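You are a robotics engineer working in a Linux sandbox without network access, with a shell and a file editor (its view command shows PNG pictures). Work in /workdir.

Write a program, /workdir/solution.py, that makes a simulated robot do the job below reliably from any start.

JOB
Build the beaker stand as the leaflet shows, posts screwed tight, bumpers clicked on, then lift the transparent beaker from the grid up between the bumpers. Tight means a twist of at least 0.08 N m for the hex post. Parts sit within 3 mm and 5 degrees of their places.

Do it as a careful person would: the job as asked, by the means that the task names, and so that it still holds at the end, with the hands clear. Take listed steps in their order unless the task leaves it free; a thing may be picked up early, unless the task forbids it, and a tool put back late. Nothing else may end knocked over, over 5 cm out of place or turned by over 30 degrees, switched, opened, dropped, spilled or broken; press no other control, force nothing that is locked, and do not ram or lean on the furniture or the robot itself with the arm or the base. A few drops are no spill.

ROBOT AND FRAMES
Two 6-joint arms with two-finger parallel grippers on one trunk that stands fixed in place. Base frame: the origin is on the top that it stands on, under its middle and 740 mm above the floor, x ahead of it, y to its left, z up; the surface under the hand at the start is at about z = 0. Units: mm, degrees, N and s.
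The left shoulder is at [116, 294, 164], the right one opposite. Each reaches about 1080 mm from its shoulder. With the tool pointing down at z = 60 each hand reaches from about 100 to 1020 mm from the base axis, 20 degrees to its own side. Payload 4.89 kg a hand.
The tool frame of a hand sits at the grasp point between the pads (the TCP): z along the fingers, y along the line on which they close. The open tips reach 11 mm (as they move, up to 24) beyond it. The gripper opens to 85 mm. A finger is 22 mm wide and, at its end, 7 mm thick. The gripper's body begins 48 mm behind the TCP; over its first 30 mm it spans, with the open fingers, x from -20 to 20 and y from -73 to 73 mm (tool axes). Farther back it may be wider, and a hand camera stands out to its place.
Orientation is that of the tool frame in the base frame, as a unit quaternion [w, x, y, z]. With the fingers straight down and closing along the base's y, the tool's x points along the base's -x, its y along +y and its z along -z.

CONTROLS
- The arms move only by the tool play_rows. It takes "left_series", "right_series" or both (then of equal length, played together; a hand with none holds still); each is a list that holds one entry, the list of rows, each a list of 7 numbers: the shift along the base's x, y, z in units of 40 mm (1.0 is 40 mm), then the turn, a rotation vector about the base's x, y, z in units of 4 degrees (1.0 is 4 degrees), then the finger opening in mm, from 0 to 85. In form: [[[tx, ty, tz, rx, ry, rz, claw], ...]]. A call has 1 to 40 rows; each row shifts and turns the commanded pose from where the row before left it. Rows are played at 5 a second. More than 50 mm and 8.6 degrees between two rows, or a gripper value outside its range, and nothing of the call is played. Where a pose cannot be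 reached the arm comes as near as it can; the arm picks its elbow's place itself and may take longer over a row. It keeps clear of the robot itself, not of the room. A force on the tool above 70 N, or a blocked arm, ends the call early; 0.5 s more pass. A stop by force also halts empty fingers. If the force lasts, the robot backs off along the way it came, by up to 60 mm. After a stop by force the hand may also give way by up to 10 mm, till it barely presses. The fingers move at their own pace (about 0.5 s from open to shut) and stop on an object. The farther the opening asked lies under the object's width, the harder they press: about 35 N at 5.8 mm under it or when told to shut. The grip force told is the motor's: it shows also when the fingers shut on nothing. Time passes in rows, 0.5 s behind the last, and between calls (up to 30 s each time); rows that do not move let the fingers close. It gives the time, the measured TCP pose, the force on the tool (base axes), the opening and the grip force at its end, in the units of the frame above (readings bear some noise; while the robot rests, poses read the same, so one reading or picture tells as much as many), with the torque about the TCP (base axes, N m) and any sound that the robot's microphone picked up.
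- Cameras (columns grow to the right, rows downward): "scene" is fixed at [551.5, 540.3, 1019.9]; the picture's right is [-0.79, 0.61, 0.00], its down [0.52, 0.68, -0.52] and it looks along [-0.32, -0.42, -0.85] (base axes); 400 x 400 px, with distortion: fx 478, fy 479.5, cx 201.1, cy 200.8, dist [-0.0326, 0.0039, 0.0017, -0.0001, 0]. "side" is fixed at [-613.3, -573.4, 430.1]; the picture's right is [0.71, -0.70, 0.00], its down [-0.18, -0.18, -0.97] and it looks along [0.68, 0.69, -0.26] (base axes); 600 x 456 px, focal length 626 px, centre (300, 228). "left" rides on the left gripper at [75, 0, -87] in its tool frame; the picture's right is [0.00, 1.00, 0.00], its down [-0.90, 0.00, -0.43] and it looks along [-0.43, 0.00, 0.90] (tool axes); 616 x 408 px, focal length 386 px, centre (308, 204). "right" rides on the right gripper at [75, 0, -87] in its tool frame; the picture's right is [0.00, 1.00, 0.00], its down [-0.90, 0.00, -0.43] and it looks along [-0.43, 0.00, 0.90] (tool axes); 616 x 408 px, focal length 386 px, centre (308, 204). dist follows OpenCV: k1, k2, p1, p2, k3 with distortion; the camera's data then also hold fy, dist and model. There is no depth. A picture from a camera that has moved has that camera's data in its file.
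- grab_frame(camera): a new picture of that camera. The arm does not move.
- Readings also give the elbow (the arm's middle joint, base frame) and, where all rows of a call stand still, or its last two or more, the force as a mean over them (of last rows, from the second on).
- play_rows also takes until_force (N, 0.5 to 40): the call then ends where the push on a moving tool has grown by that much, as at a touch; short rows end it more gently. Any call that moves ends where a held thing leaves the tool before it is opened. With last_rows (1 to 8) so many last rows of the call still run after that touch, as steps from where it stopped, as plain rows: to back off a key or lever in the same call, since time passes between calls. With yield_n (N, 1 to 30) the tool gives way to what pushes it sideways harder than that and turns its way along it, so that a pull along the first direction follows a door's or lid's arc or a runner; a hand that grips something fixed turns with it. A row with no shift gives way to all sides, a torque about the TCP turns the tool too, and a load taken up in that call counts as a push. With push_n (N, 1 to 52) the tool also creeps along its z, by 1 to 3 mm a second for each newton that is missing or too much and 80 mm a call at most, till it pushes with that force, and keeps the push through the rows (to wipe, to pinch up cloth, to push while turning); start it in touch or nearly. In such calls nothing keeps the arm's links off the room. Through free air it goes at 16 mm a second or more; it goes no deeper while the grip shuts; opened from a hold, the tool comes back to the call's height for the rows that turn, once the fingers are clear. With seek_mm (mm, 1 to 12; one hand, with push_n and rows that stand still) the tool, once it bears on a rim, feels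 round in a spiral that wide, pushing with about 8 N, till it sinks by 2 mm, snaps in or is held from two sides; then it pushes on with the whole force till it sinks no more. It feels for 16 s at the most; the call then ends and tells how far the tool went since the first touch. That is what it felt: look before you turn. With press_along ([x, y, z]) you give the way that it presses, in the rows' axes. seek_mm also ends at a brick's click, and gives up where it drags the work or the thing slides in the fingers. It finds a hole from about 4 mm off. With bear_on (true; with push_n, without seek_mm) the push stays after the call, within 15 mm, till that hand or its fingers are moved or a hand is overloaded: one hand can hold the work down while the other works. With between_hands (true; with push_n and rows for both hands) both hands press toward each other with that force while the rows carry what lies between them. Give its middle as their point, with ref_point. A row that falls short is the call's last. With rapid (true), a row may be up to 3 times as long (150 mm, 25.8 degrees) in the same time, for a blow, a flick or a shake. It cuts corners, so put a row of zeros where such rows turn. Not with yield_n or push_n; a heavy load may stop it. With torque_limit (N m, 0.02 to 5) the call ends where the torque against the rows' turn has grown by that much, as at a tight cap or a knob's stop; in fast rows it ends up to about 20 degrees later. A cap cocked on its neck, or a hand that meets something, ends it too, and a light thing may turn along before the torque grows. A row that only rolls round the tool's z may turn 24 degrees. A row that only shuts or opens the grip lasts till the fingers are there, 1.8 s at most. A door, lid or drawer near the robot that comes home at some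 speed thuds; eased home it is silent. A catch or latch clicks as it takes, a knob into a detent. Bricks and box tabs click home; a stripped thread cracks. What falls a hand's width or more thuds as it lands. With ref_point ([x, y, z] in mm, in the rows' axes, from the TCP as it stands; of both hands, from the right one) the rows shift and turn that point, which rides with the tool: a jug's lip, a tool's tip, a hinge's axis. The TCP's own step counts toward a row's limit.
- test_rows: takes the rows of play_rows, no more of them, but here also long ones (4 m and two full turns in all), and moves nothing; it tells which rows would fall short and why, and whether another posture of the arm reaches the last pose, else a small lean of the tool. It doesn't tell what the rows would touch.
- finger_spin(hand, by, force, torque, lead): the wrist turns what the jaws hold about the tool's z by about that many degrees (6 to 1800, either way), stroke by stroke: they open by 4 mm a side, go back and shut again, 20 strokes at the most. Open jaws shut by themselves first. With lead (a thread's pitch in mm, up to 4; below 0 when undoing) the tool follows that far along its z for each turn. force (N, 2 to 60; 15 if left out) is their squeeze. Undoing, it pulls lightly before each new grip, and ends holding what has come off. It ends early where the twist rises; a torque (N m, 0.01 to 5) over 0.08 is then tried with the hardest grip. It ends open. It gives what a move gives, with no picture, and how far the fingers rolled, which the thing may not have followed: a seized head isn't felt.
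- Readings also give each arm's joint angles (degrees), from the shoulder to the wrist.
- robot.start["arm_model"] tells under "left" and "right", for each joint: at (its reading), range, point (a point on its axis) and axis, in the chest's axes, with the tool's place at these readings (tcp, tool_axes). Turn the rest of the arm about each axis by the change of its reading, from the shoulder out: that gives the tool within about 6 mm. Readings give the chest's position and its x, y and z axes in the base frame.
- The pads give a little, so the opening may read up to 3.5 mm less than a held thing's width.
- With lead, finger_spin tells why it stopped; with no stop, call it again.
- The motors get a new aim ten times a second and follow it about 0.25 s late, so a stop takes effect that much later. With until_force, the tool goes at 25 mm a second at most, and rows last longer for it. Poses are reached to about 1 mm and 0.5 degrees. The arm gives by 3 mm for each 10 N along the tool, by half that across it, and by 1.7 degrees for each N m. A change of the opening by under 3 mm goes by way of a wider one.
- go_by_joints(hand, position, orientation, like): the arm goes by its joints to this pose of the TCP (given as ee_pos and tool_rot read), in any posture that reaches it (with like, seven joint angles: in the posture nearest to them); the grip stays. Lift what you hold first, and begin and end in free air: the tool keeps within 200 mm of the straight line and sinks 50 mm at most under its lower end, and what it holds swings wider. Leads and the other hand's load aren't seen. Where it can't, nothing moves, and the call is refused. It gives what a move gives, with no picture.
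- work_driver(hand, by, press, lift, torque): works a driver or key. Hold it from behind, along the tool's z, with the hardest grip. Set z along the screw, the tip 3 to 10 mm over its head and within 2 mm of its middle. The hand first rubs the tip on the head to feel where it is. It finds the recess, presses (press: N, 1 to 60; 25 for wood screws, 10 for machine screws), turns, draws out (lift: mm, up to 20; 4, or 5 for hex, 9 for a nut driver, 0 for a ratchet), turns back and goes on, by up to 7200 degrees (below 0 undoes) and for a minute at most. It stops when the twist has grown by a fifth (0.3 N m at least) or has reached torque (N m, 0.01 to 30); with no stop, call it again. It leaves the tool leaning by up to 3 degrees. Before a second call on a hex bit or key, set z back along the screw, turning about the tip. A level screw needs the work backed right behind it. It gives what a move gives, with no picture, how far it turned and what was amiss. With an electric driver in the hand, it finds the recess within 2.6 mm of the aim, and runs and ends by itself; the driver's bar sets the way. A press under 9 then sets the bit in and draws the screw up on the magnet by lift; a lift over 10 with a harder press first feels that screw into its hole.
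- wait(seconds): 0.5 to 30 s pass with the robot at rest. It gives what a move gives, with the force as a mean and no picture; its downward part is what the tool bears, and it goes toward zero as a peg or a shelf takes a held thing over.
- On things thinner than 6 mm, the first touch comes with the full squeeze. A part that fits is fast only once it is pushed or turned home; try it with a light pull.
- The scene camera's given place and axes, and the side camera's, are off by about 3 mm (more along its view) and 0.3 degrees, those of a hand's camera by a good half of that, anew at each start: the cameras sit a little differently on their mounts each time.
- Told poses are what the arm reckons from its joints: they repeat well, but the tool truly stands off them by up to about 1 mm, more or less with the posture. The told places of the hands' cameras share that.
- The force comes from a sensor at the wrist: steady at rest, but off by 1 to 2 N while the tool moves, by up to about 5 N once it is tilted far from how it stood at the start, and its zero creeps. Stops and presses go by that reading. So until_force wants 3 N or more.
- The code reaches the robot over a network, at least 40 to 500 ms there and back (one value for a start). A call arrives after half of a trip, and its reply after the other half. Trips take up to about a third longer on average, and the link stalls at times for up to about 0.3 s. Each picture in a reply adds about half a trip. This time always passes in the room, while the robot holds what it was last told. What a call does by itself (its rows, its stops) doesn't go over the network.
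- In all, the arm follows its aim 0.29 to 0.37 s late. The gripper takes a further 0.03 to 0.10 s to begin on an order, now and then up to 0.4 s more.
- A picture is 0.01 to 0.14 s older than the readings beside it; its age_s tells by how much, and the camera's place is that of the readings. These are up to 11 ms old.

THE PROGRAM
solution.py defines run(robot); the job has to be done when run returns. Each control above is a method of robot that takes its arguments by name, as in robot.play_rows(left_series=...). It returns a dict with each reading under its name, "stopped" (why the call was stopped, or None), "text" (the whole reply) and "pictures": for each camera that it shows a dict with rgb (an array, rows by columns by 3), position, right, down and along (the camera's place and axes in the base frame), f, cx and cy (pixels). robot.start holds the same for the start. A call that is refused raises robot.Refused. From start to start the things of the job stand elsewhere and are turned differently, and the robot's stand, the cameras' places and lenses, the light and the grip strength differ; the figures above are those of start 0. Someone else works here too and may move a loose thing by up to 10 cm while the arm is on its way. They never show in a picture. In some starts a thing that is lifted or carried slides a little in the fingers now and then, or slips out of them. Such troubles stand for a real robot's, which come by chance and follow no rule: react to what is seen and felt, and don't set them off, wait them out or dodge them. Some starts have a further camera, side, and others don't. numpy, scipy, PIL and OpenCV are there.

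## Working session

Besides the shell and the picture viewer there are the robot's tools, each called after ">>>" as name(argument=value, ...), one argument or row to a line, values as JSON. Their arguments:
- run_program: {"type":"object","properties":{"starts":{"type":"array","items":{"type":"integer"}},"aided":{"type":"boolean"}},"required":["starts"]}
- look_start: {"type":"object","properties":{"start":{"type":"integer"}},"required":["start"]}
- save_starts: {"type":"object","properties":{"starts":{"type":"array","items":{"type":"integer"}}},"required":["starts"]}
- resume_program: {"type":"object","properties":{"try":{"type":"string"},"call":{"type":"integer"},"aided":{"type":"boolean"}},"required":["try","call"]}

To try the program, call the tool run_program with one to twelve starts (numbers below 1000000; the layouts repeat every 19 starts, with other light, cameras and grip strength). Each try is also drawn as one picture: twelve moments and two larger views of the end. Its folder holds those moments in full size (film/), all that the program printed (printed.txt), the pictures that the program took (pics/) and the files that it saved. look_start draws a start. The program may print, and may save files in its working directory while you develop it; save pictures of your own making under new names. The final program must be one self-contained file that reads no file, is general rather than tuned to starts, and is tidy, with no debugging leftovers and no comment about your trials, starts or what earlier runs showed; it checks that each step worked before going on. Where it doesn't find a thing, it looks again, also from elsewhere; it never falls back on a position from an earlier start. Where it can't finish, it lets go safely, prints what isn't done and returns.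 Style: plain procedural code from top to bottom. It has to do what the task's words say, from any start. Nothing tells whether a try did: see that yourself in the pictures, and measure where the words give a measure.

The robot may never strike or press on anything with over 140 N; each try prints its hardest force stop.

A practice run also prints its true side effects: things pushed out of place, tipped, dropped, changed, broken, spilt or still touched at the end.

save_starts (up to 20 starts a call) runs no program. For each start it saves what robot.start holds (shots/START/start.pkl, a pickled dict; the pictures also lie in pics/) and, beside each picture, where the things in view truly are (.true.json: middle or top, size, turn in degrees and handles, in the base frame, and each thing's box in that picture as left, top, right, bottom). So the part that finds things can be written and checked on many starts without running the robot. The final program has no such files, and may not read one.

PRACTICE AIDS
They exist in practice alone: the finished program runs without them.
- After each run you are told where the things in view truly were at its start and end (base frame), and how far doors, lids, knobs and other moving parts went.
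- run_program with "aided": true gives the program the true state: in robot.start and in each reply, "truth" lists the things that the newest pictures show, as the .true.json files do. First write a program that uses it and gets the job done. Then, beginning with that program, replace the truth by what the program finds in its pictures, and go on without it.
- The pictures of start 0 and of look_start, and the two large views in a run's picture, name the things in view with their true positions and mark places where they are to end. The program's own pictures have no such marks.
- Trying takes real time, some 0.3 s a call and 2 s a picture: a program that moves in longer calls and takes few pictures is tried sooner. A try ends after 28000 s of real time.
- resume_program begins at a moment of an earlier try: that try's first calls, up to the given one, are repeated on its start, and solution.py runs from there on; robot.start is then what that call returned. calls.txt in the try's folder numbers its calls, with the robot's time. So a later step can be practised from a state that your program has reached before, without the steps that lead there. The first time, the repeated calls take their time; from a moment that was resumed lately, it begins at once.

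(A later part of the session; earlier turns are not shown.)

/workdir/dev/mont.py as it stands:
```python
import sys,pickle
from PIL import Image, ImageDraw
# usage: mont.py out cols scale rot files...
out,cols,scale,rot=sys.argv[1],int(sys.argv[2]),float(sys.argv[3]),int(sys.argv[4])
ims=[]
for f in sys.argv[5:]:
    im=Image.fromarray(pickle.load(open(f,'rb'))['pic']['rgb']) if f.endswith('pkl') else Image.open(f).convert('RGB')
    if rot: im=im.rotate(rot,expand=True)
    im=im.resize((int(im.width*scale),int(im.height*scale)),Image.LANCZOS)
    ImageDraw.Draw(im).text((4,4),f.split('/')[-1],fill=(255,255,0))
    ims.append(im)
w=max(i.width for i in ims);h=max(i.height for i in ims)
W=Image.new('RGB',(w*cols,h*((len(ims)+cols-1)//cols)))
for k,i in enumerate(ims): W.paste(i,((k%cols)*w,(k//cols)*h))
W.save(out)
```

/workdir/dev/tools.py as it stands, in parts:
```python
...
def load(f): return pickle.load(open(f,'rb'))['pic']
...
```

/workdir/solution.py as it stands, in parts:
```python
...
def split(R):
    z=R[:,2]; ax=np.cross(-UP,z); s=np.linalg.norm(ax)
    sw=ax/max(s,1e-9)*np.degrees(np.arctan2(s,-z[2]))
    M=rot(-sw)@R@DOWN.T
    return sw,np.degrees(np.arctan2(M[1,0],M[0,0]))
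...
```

```bash
cd /workdir
mkdir -p src; cat > src/a_base.py <<'E'
"""Builds the beaker stand of the leaflet and lifts the beaker onto it."""
import cv2
import numpy as np
from scipy.optimize import least_squares
from scipy.spatial import cKDTree
from scipy.spatial.transform import Rotation

HANDS = ("left", "right")
SIDE = {"left": 1, "right": -1}
UP = np.array([0.0, 0.0, 1.0])
DOWN = np.diag([-1.0, 1.0, -1.0])
CAMERA_AT = np.array([75.0, 0.0, -87.0])
CAMERA_LEAN = 25.5
OPEN = 85.0

PITCH = 12.7
PLATE_TOP = 12.7
PLATE_NODES = np.array([(i, j) for i in range(-6, 7) for j in range(-15, 7)])
DECK_NODES = np.array([(i, j) for i in range(-5, 6) for j in range(-5, 6)
                       if (abs(i), abs(j)) != (4, 4)])
CORNERS = 4 * PITCH * np.array([(1, -1), (1, 1), (-1, -1), (-1, 1)])

readings = {}
mount = {hand: np.zeros(6) for hand in HANDS}
stand = {}


class Unfinished(Exception):
    """A step that could not be done."""


# ---------------------------------------------------------------- geometry

def unit(v):
    v = np.asarray(v, float)
    return v / np.maximum(np.linalg.norm(v, axis=-1, keepdims=True), 1e-9)


def turn(vector):
    return Rotation.from_rotvec(np.array(vector, float), degrees=True).as_matrix()


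def turn_vector(matrix):
    return Rotation.from_matrix(matrix).as_rotvec(degrees=True)


def yawed(angle):
    return turn([0, 0, angle])


def heading(v):
    return np.degrees(np.arctan2(v[1], v[0]))


def wrapped(angle, period=360):
    return (angle + period / 2) % period - period / 2


def tilt(axis):
    return np.degrees(np.arccos(np.clip(axis[2], -1, 1)))


def swing(axis):
    """The rotation vector that takes the vertical to this axis."""
    return unit(np.cross(UP, axis)) * tilt(axis)


def lean_and_yaw(rot):
    lean = swing(-rot[:, 2])
    return lean, heading((turn(-lean) @ rot @ DOWN)[:, 0])


def at_height(point, z):
    return np.array([point[0], point[1], z], float)


def lifted(xy, z=0.0):
    xy = np.asarray(xy, float)
    return np.concatenate([xy, np.full(xy.shape[:-1] + (1,), z)], axis=-1)


def placed(frame, points):
    """Points given in a frame (origin, rotation), in the base frame."""
    return frame[0] + np.asarray(points, float) @ frame[1].T


def within(frame, points):
    return (np.asarray(points, float) - frame[0]) @ frame[1]
E
cat > src/b_motion.py <<'E'


# ------------------------------------------------------------------ motion

def noted(reply):
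    readings.update(reply)
    return reply


def tool(hand):
    w, x, y, z = readings[hand + "_tool_rot"]
    return np.array(readings[hand + "_ee_pos"], float), Rotation.from_quat([x, y, z, w]).as_matrix()


def play(robot, hand, rows, **options):
    for first in range(0, len(rows), 40):
        series = [[[float(value) for value in row] for row in rows[first:first + 40]]]
        reply = noted(robot.play_rows(**{hand + "_series": series}, **options))
        if reply["stopped"]:
            break
    return reply


def wrist_roll(hand, position, rot):
    """About what the last joint reads at this pose."""
    joints = readings["arm_model"][hand]
    shoulder = np.array(joints["point"][0])
    wrist = position - 242 * rot[:, 2] - shoulder
    offset = np.degrees(np.arcsin(min(1, 127 / np.hypot(wrist[0], wrist[1]))))
    across = yawed(heading(wrist) + SIDE[hand] * offset)[:, 1] @ rot
    return SIDE[hand] * np.degrees(np.arctan2(-across[0], across[1]))


def rows_between(hand, start, end, opening, step=40.0, degrees=8.0):
    """Rows along a straight line, turning the way that the wrist's range allows."""
    (lean0, yaw0), (lean1, yaw1) = lean_and_yaw(start[1]), lean_and_yaw(end[1])
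    shift = end[0] - start[0]
    roll = SIDE[hand] * (wrist_roll(hand, *end) - wrist_roll(hand, *start))
    spin = roll + wrapped(yaw1 - yaw0 - roll)
    angle = np.hypot(spin, np.linalg.norm(lean1 - lean0))
    count = max(1, int(np.ceil(max(np.linalg.norm(shift) / step, angle / degrees))))
    rots = [turn(lean0 + (lean1 - lean0) * s) @ yawed(yaw0 + spin * s)
            for s in np.linspace(0, 1, count + 1)]
    return [[*(shift / count / 40), *(turn_vector(b @ a.T) / 4), opening]
            for a, b in zip(rots, rots[1:])]


def still(opening, count=1):
    return [[0, 0, 0, 0, 0, 0, opening]] * count


def move(robot, hand, poses, opening, step=40.0, degrees=8.0, **options):
    rows, start = [], tool(hand)
    for pose in poses:
        rows += rows_between(hand, start, pose, opening, step, degrees) + still(opening)
        start = pose
    return play(robot, hand, rows, **options)


def camera_pose(target, distance, yaw, lean=0.0):
    """The tool pose whose camera looks at the target, leaning forward by that much."""
    rot = yawed(yaw) @ turn([0, CAMERA_LEAN - lean, 0]) @ DOWN
    along = rot @ turn([0, -CAMERA_LEAN, 0]) @ UP
    return np.asarray(target, float) - distance * along - rot @ CAMERA_AT, rot
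E
cat > src/c_view.py <<'E'


# ---------------------------------------------------------------- pictures

def mounted(view, error):
    """The view with its camera's place corrected by a mounting error (mm, degrees)."""
    eye, axes = view["told"]
    return dict(view, eye=eye + error[:3] @ axes, axes=turn(error[3:]) @ axes)


def view_of(hand, reply):
    picture = reply["pictures"][hand]
    axes = Rotation.from_matrix([picture[name] for name in ("right", "down", "along")]).as_matrix()
    view = dict(hand=hand, rgb=np.asarray(picture["rgb"], np.float32), f=picture["f"],
                centre=np.array([picture["cx"], picture["cy"]]) - 0.5,
                told=(np.array(picture["position"], float), axes))
    return mounted(view, mount[hand])


def look(robot, hand):
    return view_of(hand, noted(robot.grab_frame(camera=hand)))


def project(view, points):
    local = (np.asarray(points) - view["eye"]) @ view["axes"].T
    return view["centre"] + view["f"] * local[..., :2] / np.maximum(local[..., 2:], 1e-3)


def sample(image, pixels):
    """The image's values at these pixels; zero outside."""
    flat = np.asarray(pixels, np.float32).reshape(-1, 2)
    padded = np.zeros((-(-len(flat) // 1024) * 1024, 2), np.float32)
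    padded[:len(flat)] = np.clip(flat, -5, 5000)
    values = cv2.remap(image, padded.reshape(-1, 1024, 2), None, cv2.INTER_LINEAR)
    values = values.reshape(len(padded), -1)[:len(flat)]
    return values.reshape(np.shape(pixels)[:-1] + image.shape[2:])


def mesh(xs, ys):
    return np.stack(np.meshgrid(xs, ys, indexing="ij"), axis=-1)


# ------------------------------------------------------- perforated plates

def dark_holes(view, frame, reach):
    """Middles (mm, in the frame's plane) of the hole-sized dark spots around its origin."""
    steps = np.arange(-reach, reach, 0.5)
    pixels = project(view, placed(frame, lifted(mesh(steps, steps))))
    grey = cv2.GaussianBlur(sample(view["rgb"].mean(axis=2), pixels), (0, 0), 1.0)
    ground = cv2.morphologyEx(grey, cv2.MORPH_CLOSE, np.ones((15, 15), np.uint8))
    dark = (ground - grey) / (ground + 8)
    blob = cv2.GaussianBlur(dark, (0, 0), 3.0) - cv2.GaussianBlur(dark, (0, 0), 7.0)
    peaks = np.argwhere((blob == cv2.dilate(blob, np.ones((13, 13), np.uint8))) & (blob > 0.03))
    window = mesh(np.arange(-7, 8), np.arange(-7, 8))
    holes = []
    for i, j in peaks[((peaks >= 7) & (peaks < len(steps) - 7)).all(axis=1)]:
        patch = dark[i - 7:i + 8, j - 7:j + 8]
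        weight = np.clip(patch / patch.max() - 0.3, 0, 0.4)
        middle = (weight[..., None] * window).sum(axis=(0, 1)) / weight.sum()
        holes.append(((i, j) + middle) * 0.5 - reach)
    return np.reshape(holes, (-1, 2))


def grown_lattice(holes, seed, steps):
    """Indices and whole-number coordinates of the holes in one lattice with the seed."""
    coords = (holes - holes[seed]) @ np.linalg.inv(steps)
    members = np.array([seed])
    for radius in (1.5, 2.3, 3.2, 4.5, 6, 8, 11, 15, 20, 26):
        nodes = np.round(coords)
        near = np.flatnonzero((np.abs(coords - nodes).max(axis=1) < 0.11)
                              & (np.linalg.norm(nodes, axis=1) < radius))
        company = cKDTree(nodes[near]).query_ball_point(nodes[near], 1.5, return_length=True)
        members = near[company >= 4]
        if len(members) < 5:
            break
        mapping, _ = cv2.findHomography(holes[members], nodes[members])
        if mapping is None:
            break
        coords = cv2.perspectiveTransform(holes[None], mapping)[0]
    return members, np.round(coords[members])


def fitted_frame(view, frame, points, pixels):
    """The frame near this one in which these points show at these pixels."""
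    def moved(x):
        return frame[0] + x[:3], turn(x[3:]) @ frame[1]

    def misfit(x):
        return (project(view, placed(moved(x), points)) - pixels).ravel()

    return moved(least_squares(misfit, np.zeros(6), loss="soft_l1", f_scale=0.4).x)


def lattices(view, frame, reach):
    """The hole lattices near the frame's plane, largest first: frame, nodes and pixels of each."""
    holes = dark_holes(view, frame, reach)
    if len(holes) < 16:
        return []
    distance, index = cKDTree(holes).query(holes, 5)
    offsets = holes[index[:, 1:]] - holes[:, None]
    seeds = ((np.abs(distance[:, 1:] - PITCH) < 3).all(axis=1)
             & (np.linalg.norm(offsets.sum(axis=1), axis=1) < 1.2))
    found = []
    while seeds.any():
        seed = np.argmax(seeds)
        seeds[seed] = False
        first = offsets[seed, 0]
        second = offsets[seed, np.argmax(offsets[seed] @ [-first[1], first[0]])]
        if abs(unit(first) @ unit(second)) > 0.25:
            continue
        members, nodes = grown_lattice(holes, seed, np.array([first, second]))
        if len(members) < 16:
            continue
        seeds[members] = False
        pixels = project(view, placed(frame, lifted(holes[members])))
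        guess = placed(frame, lifted(holes[seed])), frame[1] @ yawed(heading(first))
        found.append((fitted_frame(view, guess, lifted(nodes * PITCH), pixels), nodes, pixels))
    return sorted(found, key=lambda lattice: -len(lattice[1]))


def matched_holes(view, frame, nodes, reach):
    """The holes of a plate that lies within half a pitch of the frame: points and pixels."""
    points, pixels = np.zeros((0, 3)), np.zeros((0, 2))
    for own, own_nodes, own_pixels in lattices(view, frame, reach):
        local = within(frame, placed(own, lifted(own_nodes * PITCH)))
        whole = np.round(local[:, :2] / PITCH)
        good = ((cKDTree(nodes).query(whole)[0] == 0) & (np.abs(local[:, 2]) < 8)
                & (np.abs(local[:, :2] - whole * PITCH).max(axis=1) < 5.5))
        if good.mean() > 0.8:
            points = np.vstack([points, lifted(whole[good] * PITCH)])
            pixels = np.vstack([pixels, own_pixels[good]])
    return points, pixels


def plate_in(view, near):
    """The frame of the stand, from the base plate's rows of holes and its end with the studs."""
    for (origin, rot), nodes, _ in lattices(view, (at_height(near, PLATE_TOP), np.eye(3)), 330):
        if tilt(rot[:, 2]) > 4 or abs(origin[2] - PLATE_TOP) > 10:
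            continue
        frame = origin, yawed(wrapped(heading(rot[:, 0]), 90))
        whole = np.round(within(frame, placed((origin, rot), lifted(nodes * PITCH)))[:, :2] / PITCH)
        rows, columns = [values[counts >= 4] for values, counts in
                         (np.unique(whole[:, k], return_counts=True) for k in (0, 1))]
        if len(rows) and len(columns) > 12 and np.ptp(rows) == 12:
            middle = placed(frame, lifted(PITCH * np.array([rows.min() + 6, columns.max() - 6])))
            return middle, frame[1]
    return None


def calibrate(hand, views, frame):
    """Fits the hand camera's mounting error and the stand's frame to views of the base plate."""
    seen = [(view, *matched_holes(view, frame, PLATE_NODES, 200)) for view in views]
    seen = [item for item in seen if len(item[1]) >= 30]
    if len(seen) < 3:
        raise Unfinished("the base plate does not show well enough")

    def plate(x):
        return frame[0] + x[6:9], yawed(x[9]) @ frame[1]

    def misfit(x):
        errors = [(project(mounted(view, x[:6]), placed(plate(x), points)) - pixels).ravel()
                  / np.sqrt(len(points)) / 0.6 for view, points, pixels in seen]
        return np.concatenate(errors + [x[:3] / 2, x[3:6] / 0.2, [(plate(x)[0][2] - PLATE_TOP) / 0.7]])

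    x = least_squares(misfit, np.zeros(10)).x
    mount[hand], stand[hand] = x[:6], plate(x)
E
cat > dev/collect.py <<'E'

import pickle
LOG=[]
def shot(robot,hand,tag):
    r=noted(robot.grab_frame(camera=hand))
    LOG.append((tag,hand,r))
    return view_of(hand,r)
def go(robot,hand,pose,z=None):
    p=tool(hand)
    z=max(p[0][2],pose[0][2],z or 0)
    r=move(robot,hand,[(at_height(p[0],z),p[1]),(at_height(pose[0],z),pose[1]),pose],OPEN)
    if r['stopped'] or 'out of reach' in r['text']: print('PROBLEM',hand,pose[0],r['text'].split('\n')[-1])
    e=wrist_roll(hand,*tool(hand))-r[hand+'_joint angles'][6]
    if abs(e)>3: print('roll',e)
def run(robot):
    noted(robot.start)
    park={h:(np.array([380.,SIDE[h]*600,380]),DOWN) for h in HANDS}
    for h in HANDS: go(robot,h,park[h])
    go(robot,'left',camera_pose([380,-40,0],420,0))
    f=plate_in(shot(robot,'left','plate'),[330,-40])
    print(f[0],heading(f[1][:,0]))
    for h in HANDS:
        vs=[]
        for yaw,lean,d in [(0,0,260),(80,0,260),(-80,0,260),(-80,25,270),(0,25,270),(80,25,270)]:
            go(robot,h,camera_pose(placed(f,[0,-10,0]),d,yaw,lean))
            vs.append(shot(robot,h,'cal'))
        calibrate(h,vs,f)
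        print(h,mount[h].round(2),stand[h][0].round(2),round(heading(stand[h][1][:,0]),2))
        ys=[-20,170,360] if h=='left' else [-170,-340]
        for k,y in enumerate(ys):
            for x in ([170,330,490] if k%2==0 else [490,330,170]):
                go(robot,h,camera_pose([x,f[0][1]+y,0],400,0))
                shot(robot,h,'survey')
        go(robot,h,park[h])
    pickle.dump(dict(log=LOG,mount=mount,stand=stand,start={k:v for k,v in robot.start.items() if k!='pictures'}),open('log.pkl','wb'))
E
cat src/a_base.py src/b_motion.py src/c_view.py > dev/core.py
python3 - <<'E'
import sys; sys.path.insert(0,'dev')
import core,pickle,time
from core import *
np.set_printoptions(precision=2,suppress=True)
for nm in ['base','base2','beaker','deck','deck2','pdeck','pdeck2','rack']:
    d=pickle.load(open(f'runs/004_start1/{nm}.pkl','rb'))
    v=view_of('left',{'pictures':{'left':d['pic']}})
    t=time.time()
    c=v['eye']+v['axes'][2]*(v['eye'][2]-15)/-v['axes'][2][2]
    L=lattices(v,(c,np.eye(3)),200)
    print(nm,[(f[0],round(tilt(f[1][:,2]),1),len(n),np.ptp(n,axis=0)) for f,n,_ in L],round(time.time()-t,2))
    if nm=='base': print(plate_in(v,c))
readings.update(pickle.load(open('shots/0/start.pkl','rb')))
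for h in HANDS: print(wrist_roll(h,*tool(h)),readings[h+'_joint angles'],wrist_roll(h,tool(h)[0],yawed(20)@DOWN))
E
```

```text
base [(array([304.71, -36.91,  10.71]), np.float64(0.2), 230, array([22., 12.]))] 0.15
(array([ 368.36, -100.25,   10.7 ]), array([[ 1., -0.,  0.],
       [ 0.,  1.,  0.],
       [ 0.,  0.,  1.]]))
base2 [(array([304.45, -75.51,  10.2 ]), np.float64(0.2), 205, array([12., 17.]))] 0.07
beaker [(array([ 304.8 , -177.17,   10.46]), np.float64(0.2), 136, array([17., 12.])), (array([ 311.69, -457.79,   16.  ]), np.float64(8.9), 58, array([ 8., 10.])), (array([ 358.64, -240.08,  -71.26]), np.float64(4.2), 39, array([7., 6.]))] 0.09
deck [(array([ 311.37, -458.02,   16.36]), np.float64(9.1), 111, array([10., 10.])), (array([ 406.26, -304.11,   10.84]), np.float64(0.4), 32, array([ 3., 12.]))] 0.08
deck2 [(array([ 316.44, -469.13,   16.24]), np.float64(9.0), 112, array([10., 10.]))] 0.07
pdeck [(array([203.94, 233.68,   2.97]), np.float64(6.7), 118, array([10., 10.]))] 0.07
pdeck2 [(array([198.56, 247.29,   3.29]), np.float64(6.7), 121, array([10., 11.]))] 0.07
rack [(array([304.3 , -75.99,   8.71]), np.float64(0.1), 107, array([ 9., 12.])), (array([236.89, 179.27,   7.32]), np.float64(6.8), 75, array([10.,  8.]))] 0.08
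-23.11149672913968 [-24.0, 0.1, 0.0, 103.7, 103.9, 90.0, -24.0] -3.111496729139683
29.740193040448496 [29.1, 7.9, 0.0, 88.7, 96.6, 90.0, 29.0] 9.854784561277503
```

```bash
cd /workdir; cat src/a_base.py src/b_motion.py src/c_view.py dev/collect.py > solution.py
```

```text
(no output)
```

>>> run_program(
  starts=[0,1,6,9,13,15,18],
  aided=true,
)

```text
start 0: the program ran to its end; ended at 137 s after 60 calls; force stops 0; side effects: none; picture: runs/007_start0/film.png
truly, at the start (base frame, mm): brass spacer middle [337.0, 233.0, 41.0], turned -5.0 degrees; brass spacer middle [157.0, 58.0, 35.0], turned -178.0 degrees; brass spacer middle [381.0, 83.0, 35.0], turned -76.0 degrees; brass spacer middle [62.0, 190.0, 35.0], turned -82.0 degrees; plain deck middle [261.0, 432.0, 22.0], turned -170.0 degrees; pinned deck middle [274.0, -330.0, 22.0], turned -129.0 degrees; small transparent beaker middle [253.0, -123.0, 72.0], turned 35.0 degrees; hex post middle [186.0, 195.0, 44.0], turned -90.0 degrees; hex post middle [241.0, 195.0, 44.0], turned -90.0 degrees; hex post middle [279.0, 187.0, 44.0], turned 70.0 degrees; hex post middle [351.0, 195.0, 44.0], turned -90.0 degrees; guide bumper middle [108.0, 135.0, 11.0], turned -40.0 degrees; guide bumper middle [161.0, 104.0, 11.0], turned -154.0 degrees; guide bumper middle [119.0, 25.0, 11.0], turned -117.0 degrees; guide bumper middle [119.0, -77.0, 11.0], turned 86.0 degrees; parts bin middle [548.0, 510.0, 63.0], turned -86.0 degrees
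truly, at the end (base frame, mm): brass spacer middle [337.0, 233.0, 41.0], turned -5.0 degrees; brass spacer middle [157.0, 58.0, 35.0], turned -178.0 degrees; brass spacer middle [381.0, 83.0, 35.0], turned -76.0 degrees; brass spacer middle [62.0, 190.0, 35.0], turned -82.0 degrees; plain deck middle [261.0, 432.0, 22.0], turned -170.0 degrees; pinned deck middle [274.0, -330.0, 22.0], turned -129.0 degrees; small transparent beaker middle [253.0, -123.0, 72.0], turned 35.0 degrees; hex post middle [186.0, 195.0, 44.0], turned -90.0 degrees; hex post middle [241.0, 195.0, 44.0], turned -90.0 degrees; hex post middle [279.0, 187.0, 44.0], turned 70.0 degrees; hex post middle [351.0, 195.0, 44.0], turned -90.0 degrees; guide bumper middle [108.0, 135.0, 11.0], turned -40.0 degrees; guide bumper middle [161.0, 104.0, 11.0], turned -154.0 degrees; guide bumper middle [119.0, 25.0, 11.0], turned -117.0 degrees; guide bumper middle [119.0, -77.0, 11.0], turned 86.0 degrees; kitchen roll middle [598.0, -720.0, 115.0], turned -90.0 degrees
[269.44150189  51.94624877  12.41180144] -0.19388674141036688
left [-1.14 -0.61  0.77 -0.04  0.05 -0.01] [268.02  49.88  12.51] -0.21
right [-1.18  1.26  4.47  0.02 -0.   -0.02] [267.65  50.18  13.18] -0.06

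start 1: the program ran to its end; ended at 120 s after 60 calls; force stops 0; side effects: none; picture: runs/007_start1/film.png
truly, at the start (base frame, mm): brass spacer middle [517.0, 90.0, 35.0], turned 50.0 degrees; brass spacer middle [148.0, -14.0, 35.0], turned -139.0 degrees; brass spacer middle [468.0, -22.0, 35.0], turned -93.0 degrees; brass spacer middle [475.0, 290.0, 35.0], turned -51.0 degrees; plain deck middle [266.0, 229.0, 20.0], turned 121.0 degrees; pinned deck middle [374.0, -462.0, 24.0], turned -148.0 degrees; small transparent beaker middle [353.0, -273.0, 72.0], turned 35.0 degrees; hex post middle [285.0, 45.0, 44.0], turned -90.0 degrees; hex post middle [340.0, 45.0, 44.0], turned -90.0 degrees; hex post middle [342.0, -16.0, 22.0], turned 3.0 degrees; hex post middle [450.0, 45.0, 44.0], turned -90.0 degrees; guide bumper middle [203.0, -77.0, 11.0], turned -98.0 degrees; guide bumper middle [261.0, -19.0, 11.0], turned -90.0 degrees; guide bumper middle [257.0, -193.0, 11.0], turned 165.0 degrees; guide bumper middle [206.0, -123.0, 11.0], turned -66.0 degrees; leaflet middle [665.0, -129.0, 133.0], turned -86.0 degrees
truly, at the end (base frame, mm): brass spacer middle [517.0, 90.0, 35.0], turned 50.0 degrees; brass spacer middle [148.0, -14.0, 35.0], turned -139.0 degrees; brass spacer middle [468.0, -22.0, 35.0], turned -93.0 degrees; brass spacer middle [475.0, 290.0, 35.0], turned -51.0 degrees; plain deck middle [266.0, 229.0, 20.0], turned 121.0 degrees; pinned deck middle [374.0, -462.0, 24.0], turned -148.0 degrees; small transparent beaker middle [353.0, -273.0, 72.0], turned 35.0 degrees; hex post middle [285.0, 45.0, 44.0], turned -90.0 degrees; hex post middle [340.0, 45.0, 44.0], turned -90.0 degrees; hex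 post middle [342.0, -16.0, 22.0], turned 3.0 degrees; hex post middle [450.0, 45.0, 44.0], turned -90.0 degrees; guide bumper middle [203.0, -77.0, 11.0], turned -98.0 degrees; guide bumper middle [261.0, -19.0, 11.0], turned -90.0 degrees; guide bumper middle [257.0, -193.0, 11.0], turned 165.0 degrees; guide bumper middle [206.0, -123.0, 11.0], turned -66.0 degrees
[ 367.41772144 -100.7940884     8.54308146] 0.05077334977323744
left [ 1.    0.19 -2.96  0.03 -0.02  0.  ] [ 367.82 -100.1    12.02] 0.04
right [ 1.46 -0.58 -2.04 -0.03 -0.03 -0.  ] [367.57 -98.78  12.67] 0.14

start 6: the program ran to its end; ended at 140 s after 60 calls; force stops 0; side effects: none; picture: runs/007_start6/film.png
truly, at the start (base frame, mm): brass spacer middle [461.0, 32.0, 35.0], turned 145.0 degrees; brass spacer middle [481.0, -104.0, 35.0], turned 6.0 degrees; brass spacer middle [447.0, 207.0, 9.0], turned 2.0 degrees; brass spacer middle [301.0, 56.0, 35.0], turned -8.0 degrees; plain deck middle [242.0, 275.0, 18.0], turned 118.0 degrees; pinned deck middle [417.0, -450.0, 20.0], turned -38.0 degrees; small transparent beaker middle [353.0, -223.0, 72.0], turned 35.0 degrees; hex post middle [286.0, 95.0, 44.0], turned -90.0 degrees; hex post middle [341.0, 95.0, 44.0], turned -90.0 degrees; hex post middle [396.0, 95.0, 44.0], turned -90.0 degrees; hex post middle [451.0, 95.0, 44.0], turned -90.0 degrees; guide bumper middle [224.0, -8.0, 11.0], turned 92.0 degrees; guide bumper middle [242.0, -57.0, 11.0], turned -104.0 degrees; guide bumper middle [224.0, -171.0, 11.0], turned 100.0 degrees; guide bumper middle [233.0, -119.0, 11.0], turned -139.0 degrees; tape measure middle [688.0, -470.0, 33.0], turned -65.0 degrees
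truly, at the end (base frame, mm): brass spacer middle [461.0, 32.0, 35.0], turned 145.0 degrees; brass spacer middle [481.0, -104.0, 35.0], turned 6.0 degrees; brass spacer middle [447.0, 207.0, 9.0], turned 2.0 degrees; brass spacer middle [301.0, 56.0, 35.0], turned -8.0 degrees; plain deck middle [242.0, 275.0, 18.0], turned 118.0 degrees; pinned deck middle [417.0, -450.0, 20.0], turned -38.0 degrees; small transparent beaker middle [353.0, -223.0, 72.0], turned 35.0 degrees; hex post middle [286.0, 95.0, 44.0], turned -90.0 degrees; hex post middle [341.0, 95.0, 44.0], turned -90.0 degrees; hex post middle [396.0, 95.0, 44.0], turned -90.0 degrees; hex post middle [451.0, 95.0, 44.0], turned -90.0 degrees; guide bumper middle [224.0, -8.0, 11.0], turned 92.0 degrees; guide bumper middle [242.0, -57.0, 11.0], turned -104.0 degrees; guide bumper middle [224.0, -171.0, 11.0], turned 100.0 degrees; guide bumper middle [233.0, -119.0, 11.0], turned -139.0 degrees
[366.88146718 -49.23395557  17.31786257] -0.08806206282562813
left [-0.84  0.02  4.47  0.04  0.01 -0.  ] [367.61 -50.35  12.49] -0.08
right [ 0.43  1.54  2.15  0.05 -0.08 -0.02] [368.25 -50.73  12.84] -0.25

start 9: the program ran to its end; ended at 126 s after 60 calls; force stops 0; side effects: none; picture: runs/007_start9/film.png
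truly, at the start (base frame, mm): brass spacer middle [454.0, 185.0, 35.0], turned 140.0 degrees; brass spacer middle [58.0, -67.0, 35.0], turned -78.0 degrees; brass spacer middle [404.0, -26.0, 35.0], turned 103.0 degrees; brass spacer middle [411.0, 96.0, 35.0], turned 172.0 degrees; plain deck middle [199.0, 212.0, 24.0], turned -17.0 degrees; pinned deck middle [343.0, -453.0, 20.0], turned 89.0 degrees; small transparent beaker middle [253.0, -273.0, 72.0], turned 35.0 degrees; hex post middle [186.0, 45.0, 44.0], turned -90.0 degrees; hex post middle [235.0, 75.0, 44.0], turned 107.0 degrees; hex post middle [296.0, 45.0, 44.0], turned -90.0 degrees; hex post middle [366.0, 89.0, 44.0], turned 48.0 degrees; guide bumper middle [160.0, -43.0, 11.0], turned -99.0 degrees; guide bumper middle [135.0, -110.0, 11.0], turned 171.0 degrees; guide bumper middle [154.0, -185.0, 11.0], turned -102.0 degrees; guide bumper middle [99.0, -220.0, 11.0], turned -90.0 degrees; leaflet middle [550.0, -91.0, 133.0], turned -94.0 degrees
truly, at the end (base frame, mm): brass spacer middle [454.0, 185.0, 35.0], turned 140.0 degrees; brass spacer middle [58.0, -67.0, 35.0], turned -78.0 degrees; brass spacer middle [404.0, -26.0, 35.0], turned 103.0 degrees; brass spacer middle [411.0, 96.0, 35.0], turned 172.0 degrees; plain deck middle [199.0, 212.0, 24.0], turned -17.0 degrees; pinned deck middle [343.0, -453.0, 20.0], turned 89.0 degrees; small transparent beaker middle [264.0, -280.0, 72.0], turned 64.0 degrees; hex post middle [186.0, 45.0, 44.0], turned -90.0 degrees; hex post middle [235.0, 75.0, 44.0], turned 107.0 degrees; hex post middle [296.0, 45.0, 44.0], turned -90.0 degrees; hex post middle [366.0, 89.0, 44.0], turned 48.0 degrees; guide bumper middle [160.0, -43.0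, 11.0], turned -99.0 degrees; guide bumper middle [135.0, -110.0, 11.0], turned 171.0 degrees; guide bumper middle [154.0, -185.0, 11.0], turned -102.0 degrees; guide bumper middle [99.0, -220.0, 11.0], turned -90.0 degrees; tape measure middle [588.0, -520.0, 33.0], turned -65.0 degrees
[ 268.25550666 -100.25212451   10.84048073] -0.010102719090980372
left [ 0.57 -0.06 -1.55  0.03 -0.02  0.  ] [268.05 -99.36  11.91] -0.04
right [ 0.34 -2.96  1.25 -0.12 -0.07 -0.02] [268.01 -99.83  13.22] 0.09

start 13: the program ran to its end; ended at 118 s after 60 calls; force stops 0; side effects: none; picture: runs/007_start13/film.png
truly, at the start (base frame, mm): brass spacer middle [445.0, 88.0, 20.0], turned 31.0 degrees; brass spacer middle [73.0, 46.0, 35.0], turned -153.0 degrees; brass spacer middle [574.0, 181.0, 35.0], turned -120.0 degrees; brass spacer middle [479.0, 250.0, 35.0], turned -177.0 degrees; plain deck middle [282.0, 318.0, 21.0], turned -70.0 degrees; pinned deck middle [405.0, -385.0, 21.0], turned -5.0 degrees; small transparent beaker middle [360.0, -170.0, 72.0], turned 33.0 degrees; hex post middle [286.0, 145.0, 44.0], turned -90.0 degrees; hex post middle [341.0, 145.0, 44.0], turned -90.0 degrees; hex post middle [396.0, 145.0, 44.0], turned -90.0 degrees; hex post middle [476.0, 193.0, 44.0], turned -88.0 degrees; guide bumper middle [180.0, 9.0, 11.0], turned 120.0 degrees; guide bumper middle [247.0, 86.0, 11.0], turned -47.0 degrees; guide bumper middle [205.0, -57.0, 11.0], turned -94.0 degrees; guide bumper middle [260.0, -166.0, 11.0], turned -115.0 degrees; leaflet middle [656.0, -94.0, 133.0], turned -98.0 degrees
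truly, at the end (base frame, mm): brass spacer middle [445.0, 88.0, 20.0], turned 31.0 degrees; brass spacer middle [73.0, 46.0, 35.0], turned -153.0 degrees; brass spacer middle [574.0, 181.0, 35.0], turned -120.0 degrees; brass spacer middle [479.0, 250.0, 35.0], turned -177.0 degrees; plain deck middle [282.0, 318.0, 21.0], turned -70.0 degrees; pinned deck middle [405.0, -385.0, 21.0], turned -5.0 degrees; small transparent beaker middle [360.0, -170.0, 72.0], turned 33.0 degrees; hex post middle [286.0, 145.0, 44.0], turned -90.0 degrees; hex post middle [341.0, 145.0, 44.0], turned -90.0 degrees; hex post middle [396.0, 145.0, 44.0], turned -90.0 degrees; hex post middle [476.0, 193.0, 44.0], turned -88.0 degrees; guide bumper middle [180.0, 9.0, 11.0], turned 120.0 degrees; guide bumper middle [247.0, 86.0, 11.0], turned -47.0 degrees; guide bumper middle [205.0, -57.0, 11.0], turned -94.0 degrees; guide bumper middle [260.0, -166.0, 11.0], turned -115.0 degrees; piston middle [358.0, -845.0, 53.0], turned -90.0 degrees
[366.20040741   0.81089331  10.73108265] 0.08770818239585056
left [-0.56  1.03 -0.94  0.03  0.02  0.  ] [3.6739e+02 1.8000e-01 1.2160e+01] 0.08
right [ 0.   -1.39 -1.88 -0.11 -0.03 -0.01] [3.6805e+02 3.5000e-01 1.2580e+01] -0.16

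start 15: the program ran to its end; ended at 136 s after 60 calls; force stops 0; side effects: none; picture: runs/007_start15/film.png
truly, at the start (base frame, mm): brass spacer middle [108.0, 72.0, 35.0], turned 31.0 degrees; brass spacer middle [172.0, 122.0, 35.0], turned -104.0 degrees; brass spacer middle [220.0, 104.0, 35.0], turned -87.0 degrees; brass spacer middle [165.0, 180.0, 35.0], turned 66.0 degrees; plain deck middle [377.0, 292.0, 25.0], turned 158.0 degrees; pinned deck middle [388.0, -420.0, 22.0], turned 92.0 degrees; small transparent beaker middle [353.0, -223.0, 72.0], turned 35.0 degrees; hex post middle [286.0, 95.0, 44.0], turned -90.0 degrees; hex post middle [341.0, 95.0, 44.0], turned -90.0 degrees; hex post middle [396.0, 95.0, 44.0], turned -90.0 degrees; hex post middle [451.0, 95.0, 44.0], turned -90.0 degrees; guide bumper middle [211.0, -12.0, 11.0], turned 164.0 degrees; guide bumper middle [189.0, -109.0, 11.0], turned -63.0 degrees; guide bumper middle [266.0, -83.0, 11.0], turned -115.0 degrees; guide bumper middle [213.0, -151.0, 11.0], turned 102.0 degrees; leaflet middle [627.0, -63.0, 133.0], turned -80.0 degrees
truly, at the end (base frame, mm): brass spacer middle [108.0, 72.0, 35.0], turned 31.0 degrees; brass spacer middle [172.0, 122.0, 35.0], turned -104.0 degrees; brass spacer middle [220.0, 104.0, 35.0], turned -87.0 degrees; brass spacer middle [165.0, 180.0, 35.0], turned 66.0 degrees; plain deck middle [377.0, 292.0, 25.0], turned 158.0 degrees; pinned deck middle [388.0, -420.0, 22.0], turned 92.0 degrees; small transparent beaker middle [353.0, -223.0, 72.0], turned 35.0 degrees; hex post middle [286.0, 95.0, 44.0], turned -90.0 degrees; hex post middle [341.0, 95.0, 44.0], turned -90.0 degrees; hex post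 middle [396.0, 95.0, 44.0], turned -90.0 degrees; hex post middle [451.0, 95.0, 44.0], turned -90.0 degrees; guide bumper middle [211.0, -12.0, 11.0], turned 164.0 degrees; guide bumper middle [189.0, -109.0, 11.0], turned -63.0 degrees; guide bumper middle [266.0, -83.0, 11.0], turned -115.0 degrees; guide bumper middle [213.0, -151.0, 11.0], turned 102.0 degrees; folded blue t-shirt middle [319.0, 847.0, 31.0], turned -89.0 degrees
[367.25103084 -48.65088624   9.54178729] -0.2210950837606589
left [-0.21  0.61 -2.06  0.01  0.05  0.01] [367.94 -49.75  12.34] -0.2
right [-0.81 -0.78  3.17 -0.06  0.01 -0.01] [368.62 -50.1   12.79] -0.05

start 18: the program ran to its end; ended at 119 s after 60 calls; force stops 0; side effects: none; picture: runs/007_start18/film.png
truly, at the start (base frame, mm): brass spacer middle [190.0, 107.0, 35.0], turned 94.0 degrees; brass spacer middle [154.0, 104.0, 35.0], turned 0.0 degrees; brass spacer middle [82.0, -88.0, 35.0], turned -85.0 degrees; brass spacer middle [160.0, -33.0, 35.0], turned 55.0 degrees; plain deck middle [410.0, 284.0, 25.0], turned -104.0 degrees; pinned deck middle [399.0, -404.0, 25.0], turned -70.0 degrees; small transparent beaker middle [359.0, -226.0, 72.0], turned 37.0 degrees; hex post middle [286.0, 95.0, 44.0], turned -90.0 degrees; hex post middle [341.0, 95.0, 44.0], turned -90.0 degrees; hex post middle [396.0, 95.0, 44.0], turned -90.0 degrees; hex post middle [529.0, 29.0, 10.0], turned 79.0 degrees; guide bumper middle [186.0, -143.0, 11.0], turned 1.0 degrees; guide bumper middle [273.0, 2.0, 11.0], turned -93.0 degrees; guide bumper middle [257.0, -122.0, 11.0], turned -81.0 degrees; guide bumper middle [217.0, -207.0, 11.0], turned 34.0 degrees; leaflet middle [641.0, 72.0, 133.0],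 turned -92.0 degrees
truly, at the end (base frame, mm): brass spacer middle [190.0, 107.0, 35.0], turned 94.0 degrees; brass spacer middle [154.0, 104.0, 35.0], turned 0.0 degrees; brass spacer middle [82.0, -88.0, 35.0], turned -85.0 degrees; brass spacer middle [160.0, -33.0, 35.0], turned 55.0 degrees; plain deck middle [410.0, 284.0, 25.0], turned -104.0 degrees; pinned deck middle [399.0, -404.0, 25.0], turned -70.0 degrees; small transparent beaker middle [359.0, -226.0, 72.0], turned 37.0 degrees; hex post middle [286.0, 95.0, 44.0], turned -90.0 degrees; hex post middle [341.0, 95.0, 44.0], turned -90.0 degrees; hex post middle [396.0, 95.0, 44.0], turned -90.0 degrees; hex post middle [529.0, 29.0, 10.0], turned 79.0 degrees; guide bumper middle [186.0, -143.0, 11.0], turned 1.0 degrees; guide bumper middle [273.0, 2.0, 11.0], turned -93.0 degrees; guide bumper middle [257.0, -122.0, 11.0], turned -81.0 degrees; guide bumper middle [217.0, -207.0, 11.0], turned 34.0 degrees
[369.15652282 -50.34526491  13.10928811] 0.008639352061578618
left [ 0.14 -0.88  1.03 -0.03 -0.02  0.  ] [367.52 -49.85  12.39] 0.02
right [-1.22 -0.18  0.83  0.01  0.05  0.  ] [367.9  -49.78  13.06] -0.18
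```

```bash
cd /workdir; ls runs; df -h . | tail -1
```

```text
002_start1
003_start1
004_start1
005_start11
006_start11
007_start0
007_start1
007_start13
007_start15
007_start18
007_start6
007_start9
/dev/vda        252G  1.8G   80G   3% /
```

```bash
cd /workdir; cat > dev/logs.py <<'E'
import pickle,sys,numpy as np
from PIL import Image, ImageDraw
def load(run): return pickle.load(open(f'/workdir/runs/{run}/log.pkl','rb'))
def mont(ims,cols,out='/workdir/tmp/a.png',scale=1,labels=None):
    ims=[Image.fromarray(np.clip(i,0,255).astype(np.uint8)) for i in ims]
    ims=[i.resize((int(i.width*scale),int(i.height*scale)),Image.LANCZOS) for i in ims]
    w=max(i.width for i in ims);h=max(i.height for i in ims)
    W=Image.new('RGB',(w*cols,h*((len(ims)+cols-1)//cols)))
    for k,i in enumerate(ims):
        if labels: ImageDraw.Draw(i).text((3,3),str(labels[k]),fill=(255,255,0))
        W.paste(i,((k%cols)*w,(k//cols)*h))
    W.save(out)
E
python3 - <<'E'
import sys; sys.path.insert(0,'dev')
from logs import *
L=load('007_start9')['log']
for tag,h,r in L: print(tag,h,r['clock'],np.round(r[h+'_ee_pos']),[(t['centre'],t['yaw']) for t in r['truth'] if 'beaker' in t['name']])
ims=[r['pictures'][h]['rgb'][::-1,::-1] for tag,h,r in load('007_start13')['log'] if tag=='survey']
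mont([ims[i] for i in (8,5,2,11,14,7,4,1,10,13,6,3,0,9,12)][:15],5,scale=.62)
E
```

```text
Traceback (most recent call last):
  File "<stdin>", line 4, in <module>
KeyError: 'clock'
```

View /workdir/tmp/a.png

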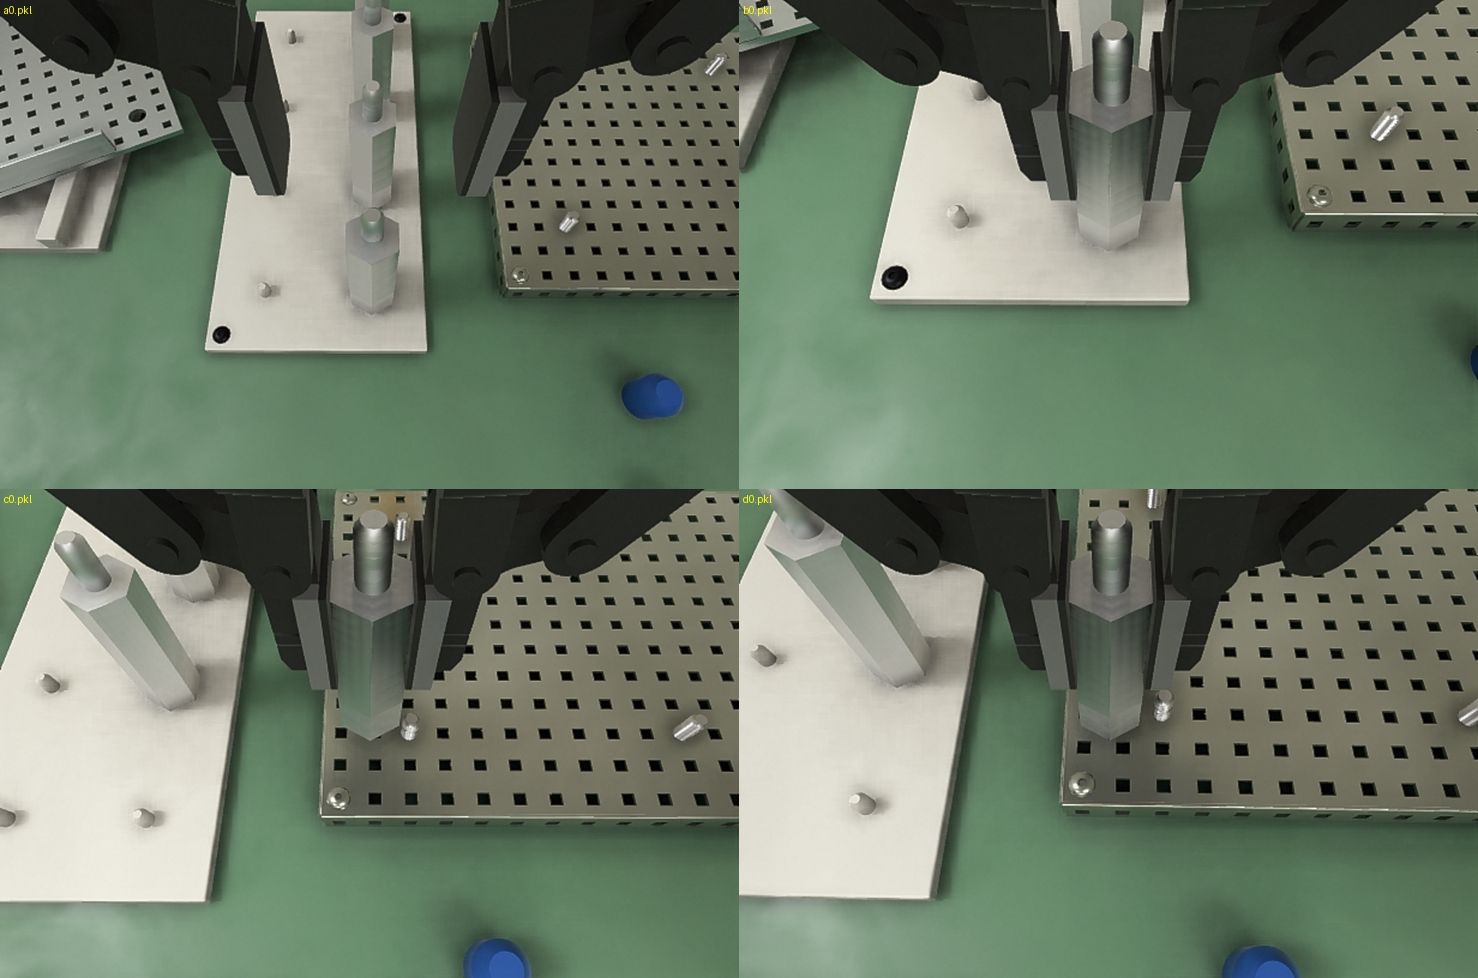

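```bash
cd /workdir; python3 - <<'E'
import sys; sys.path.insert(0,'dev')
from logs import *
L=load('007_start9')['log']
print(L[0][2].keys())
for tag,h,r in L[:14]: print(tag,h,np.round(r['pictures'][h]['position']),[(t['centre'],t['yaw']) for t in r['truth'] if 'beaker' in t['name']])
ims=[r['pictures'][h]['rgb'][::-1,::-1] for tag,h,r in load('007_start13')['log'] if tag=='survey']
mont([ims[i] for i in (8,3,2,11,7,4,1,10,6,5,0,9)],4,scale=.66)
E
```

```text
dict_keys(['stopped', 'text', 'taken', 'truth', 'pictures'])
plate left [380. -39. 419.] [([264.0, -280.0, 72.0], 64.0)]
cal left [ 268. -110.  271.] [([264.0, -280.0, 72.0], 64.0)]
cal left [ 268. -110.  270.] [([264.0, -280.0, 72.0], 64.0)]
cal left [ 268. -110.  270.] [([264.0, -280.0, 72.0], 64.0)]
cal left [248.   3. 255.] [([264.0, -280.0, 72.0], 64.0)]
cal left [ 155. -111.  254.] [([264.0, -280.0, 72.0], 64.0)]
cal left [ 248. -223.  255.] [([264.0, -280.0, 72.0], 64.0)]
survey left [ 170. -120.  400.] [([264.0, -280.0, 72.0], 64.0)]
survey left [ 330. -119.  399.] [([264.0, -280.0, 72.0], 64.0)]
survey left [ 490. -119.  399.] [([264.0, -280.0, 72.0], 64.0)]
survey left [490.  70. 399.] [([264.0, -280.0, 72.0], 64.0)]
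survey left [330.  71. 399.] [([264.0, -280.0, 72.0], 64.0)]
survey left [170.  71. 400.] [([264.0, -280.0, 72.0], 64.0)]
survey left [170. 259. 399.] [([264.0, -280.0, 72.0], 64.0)]
```

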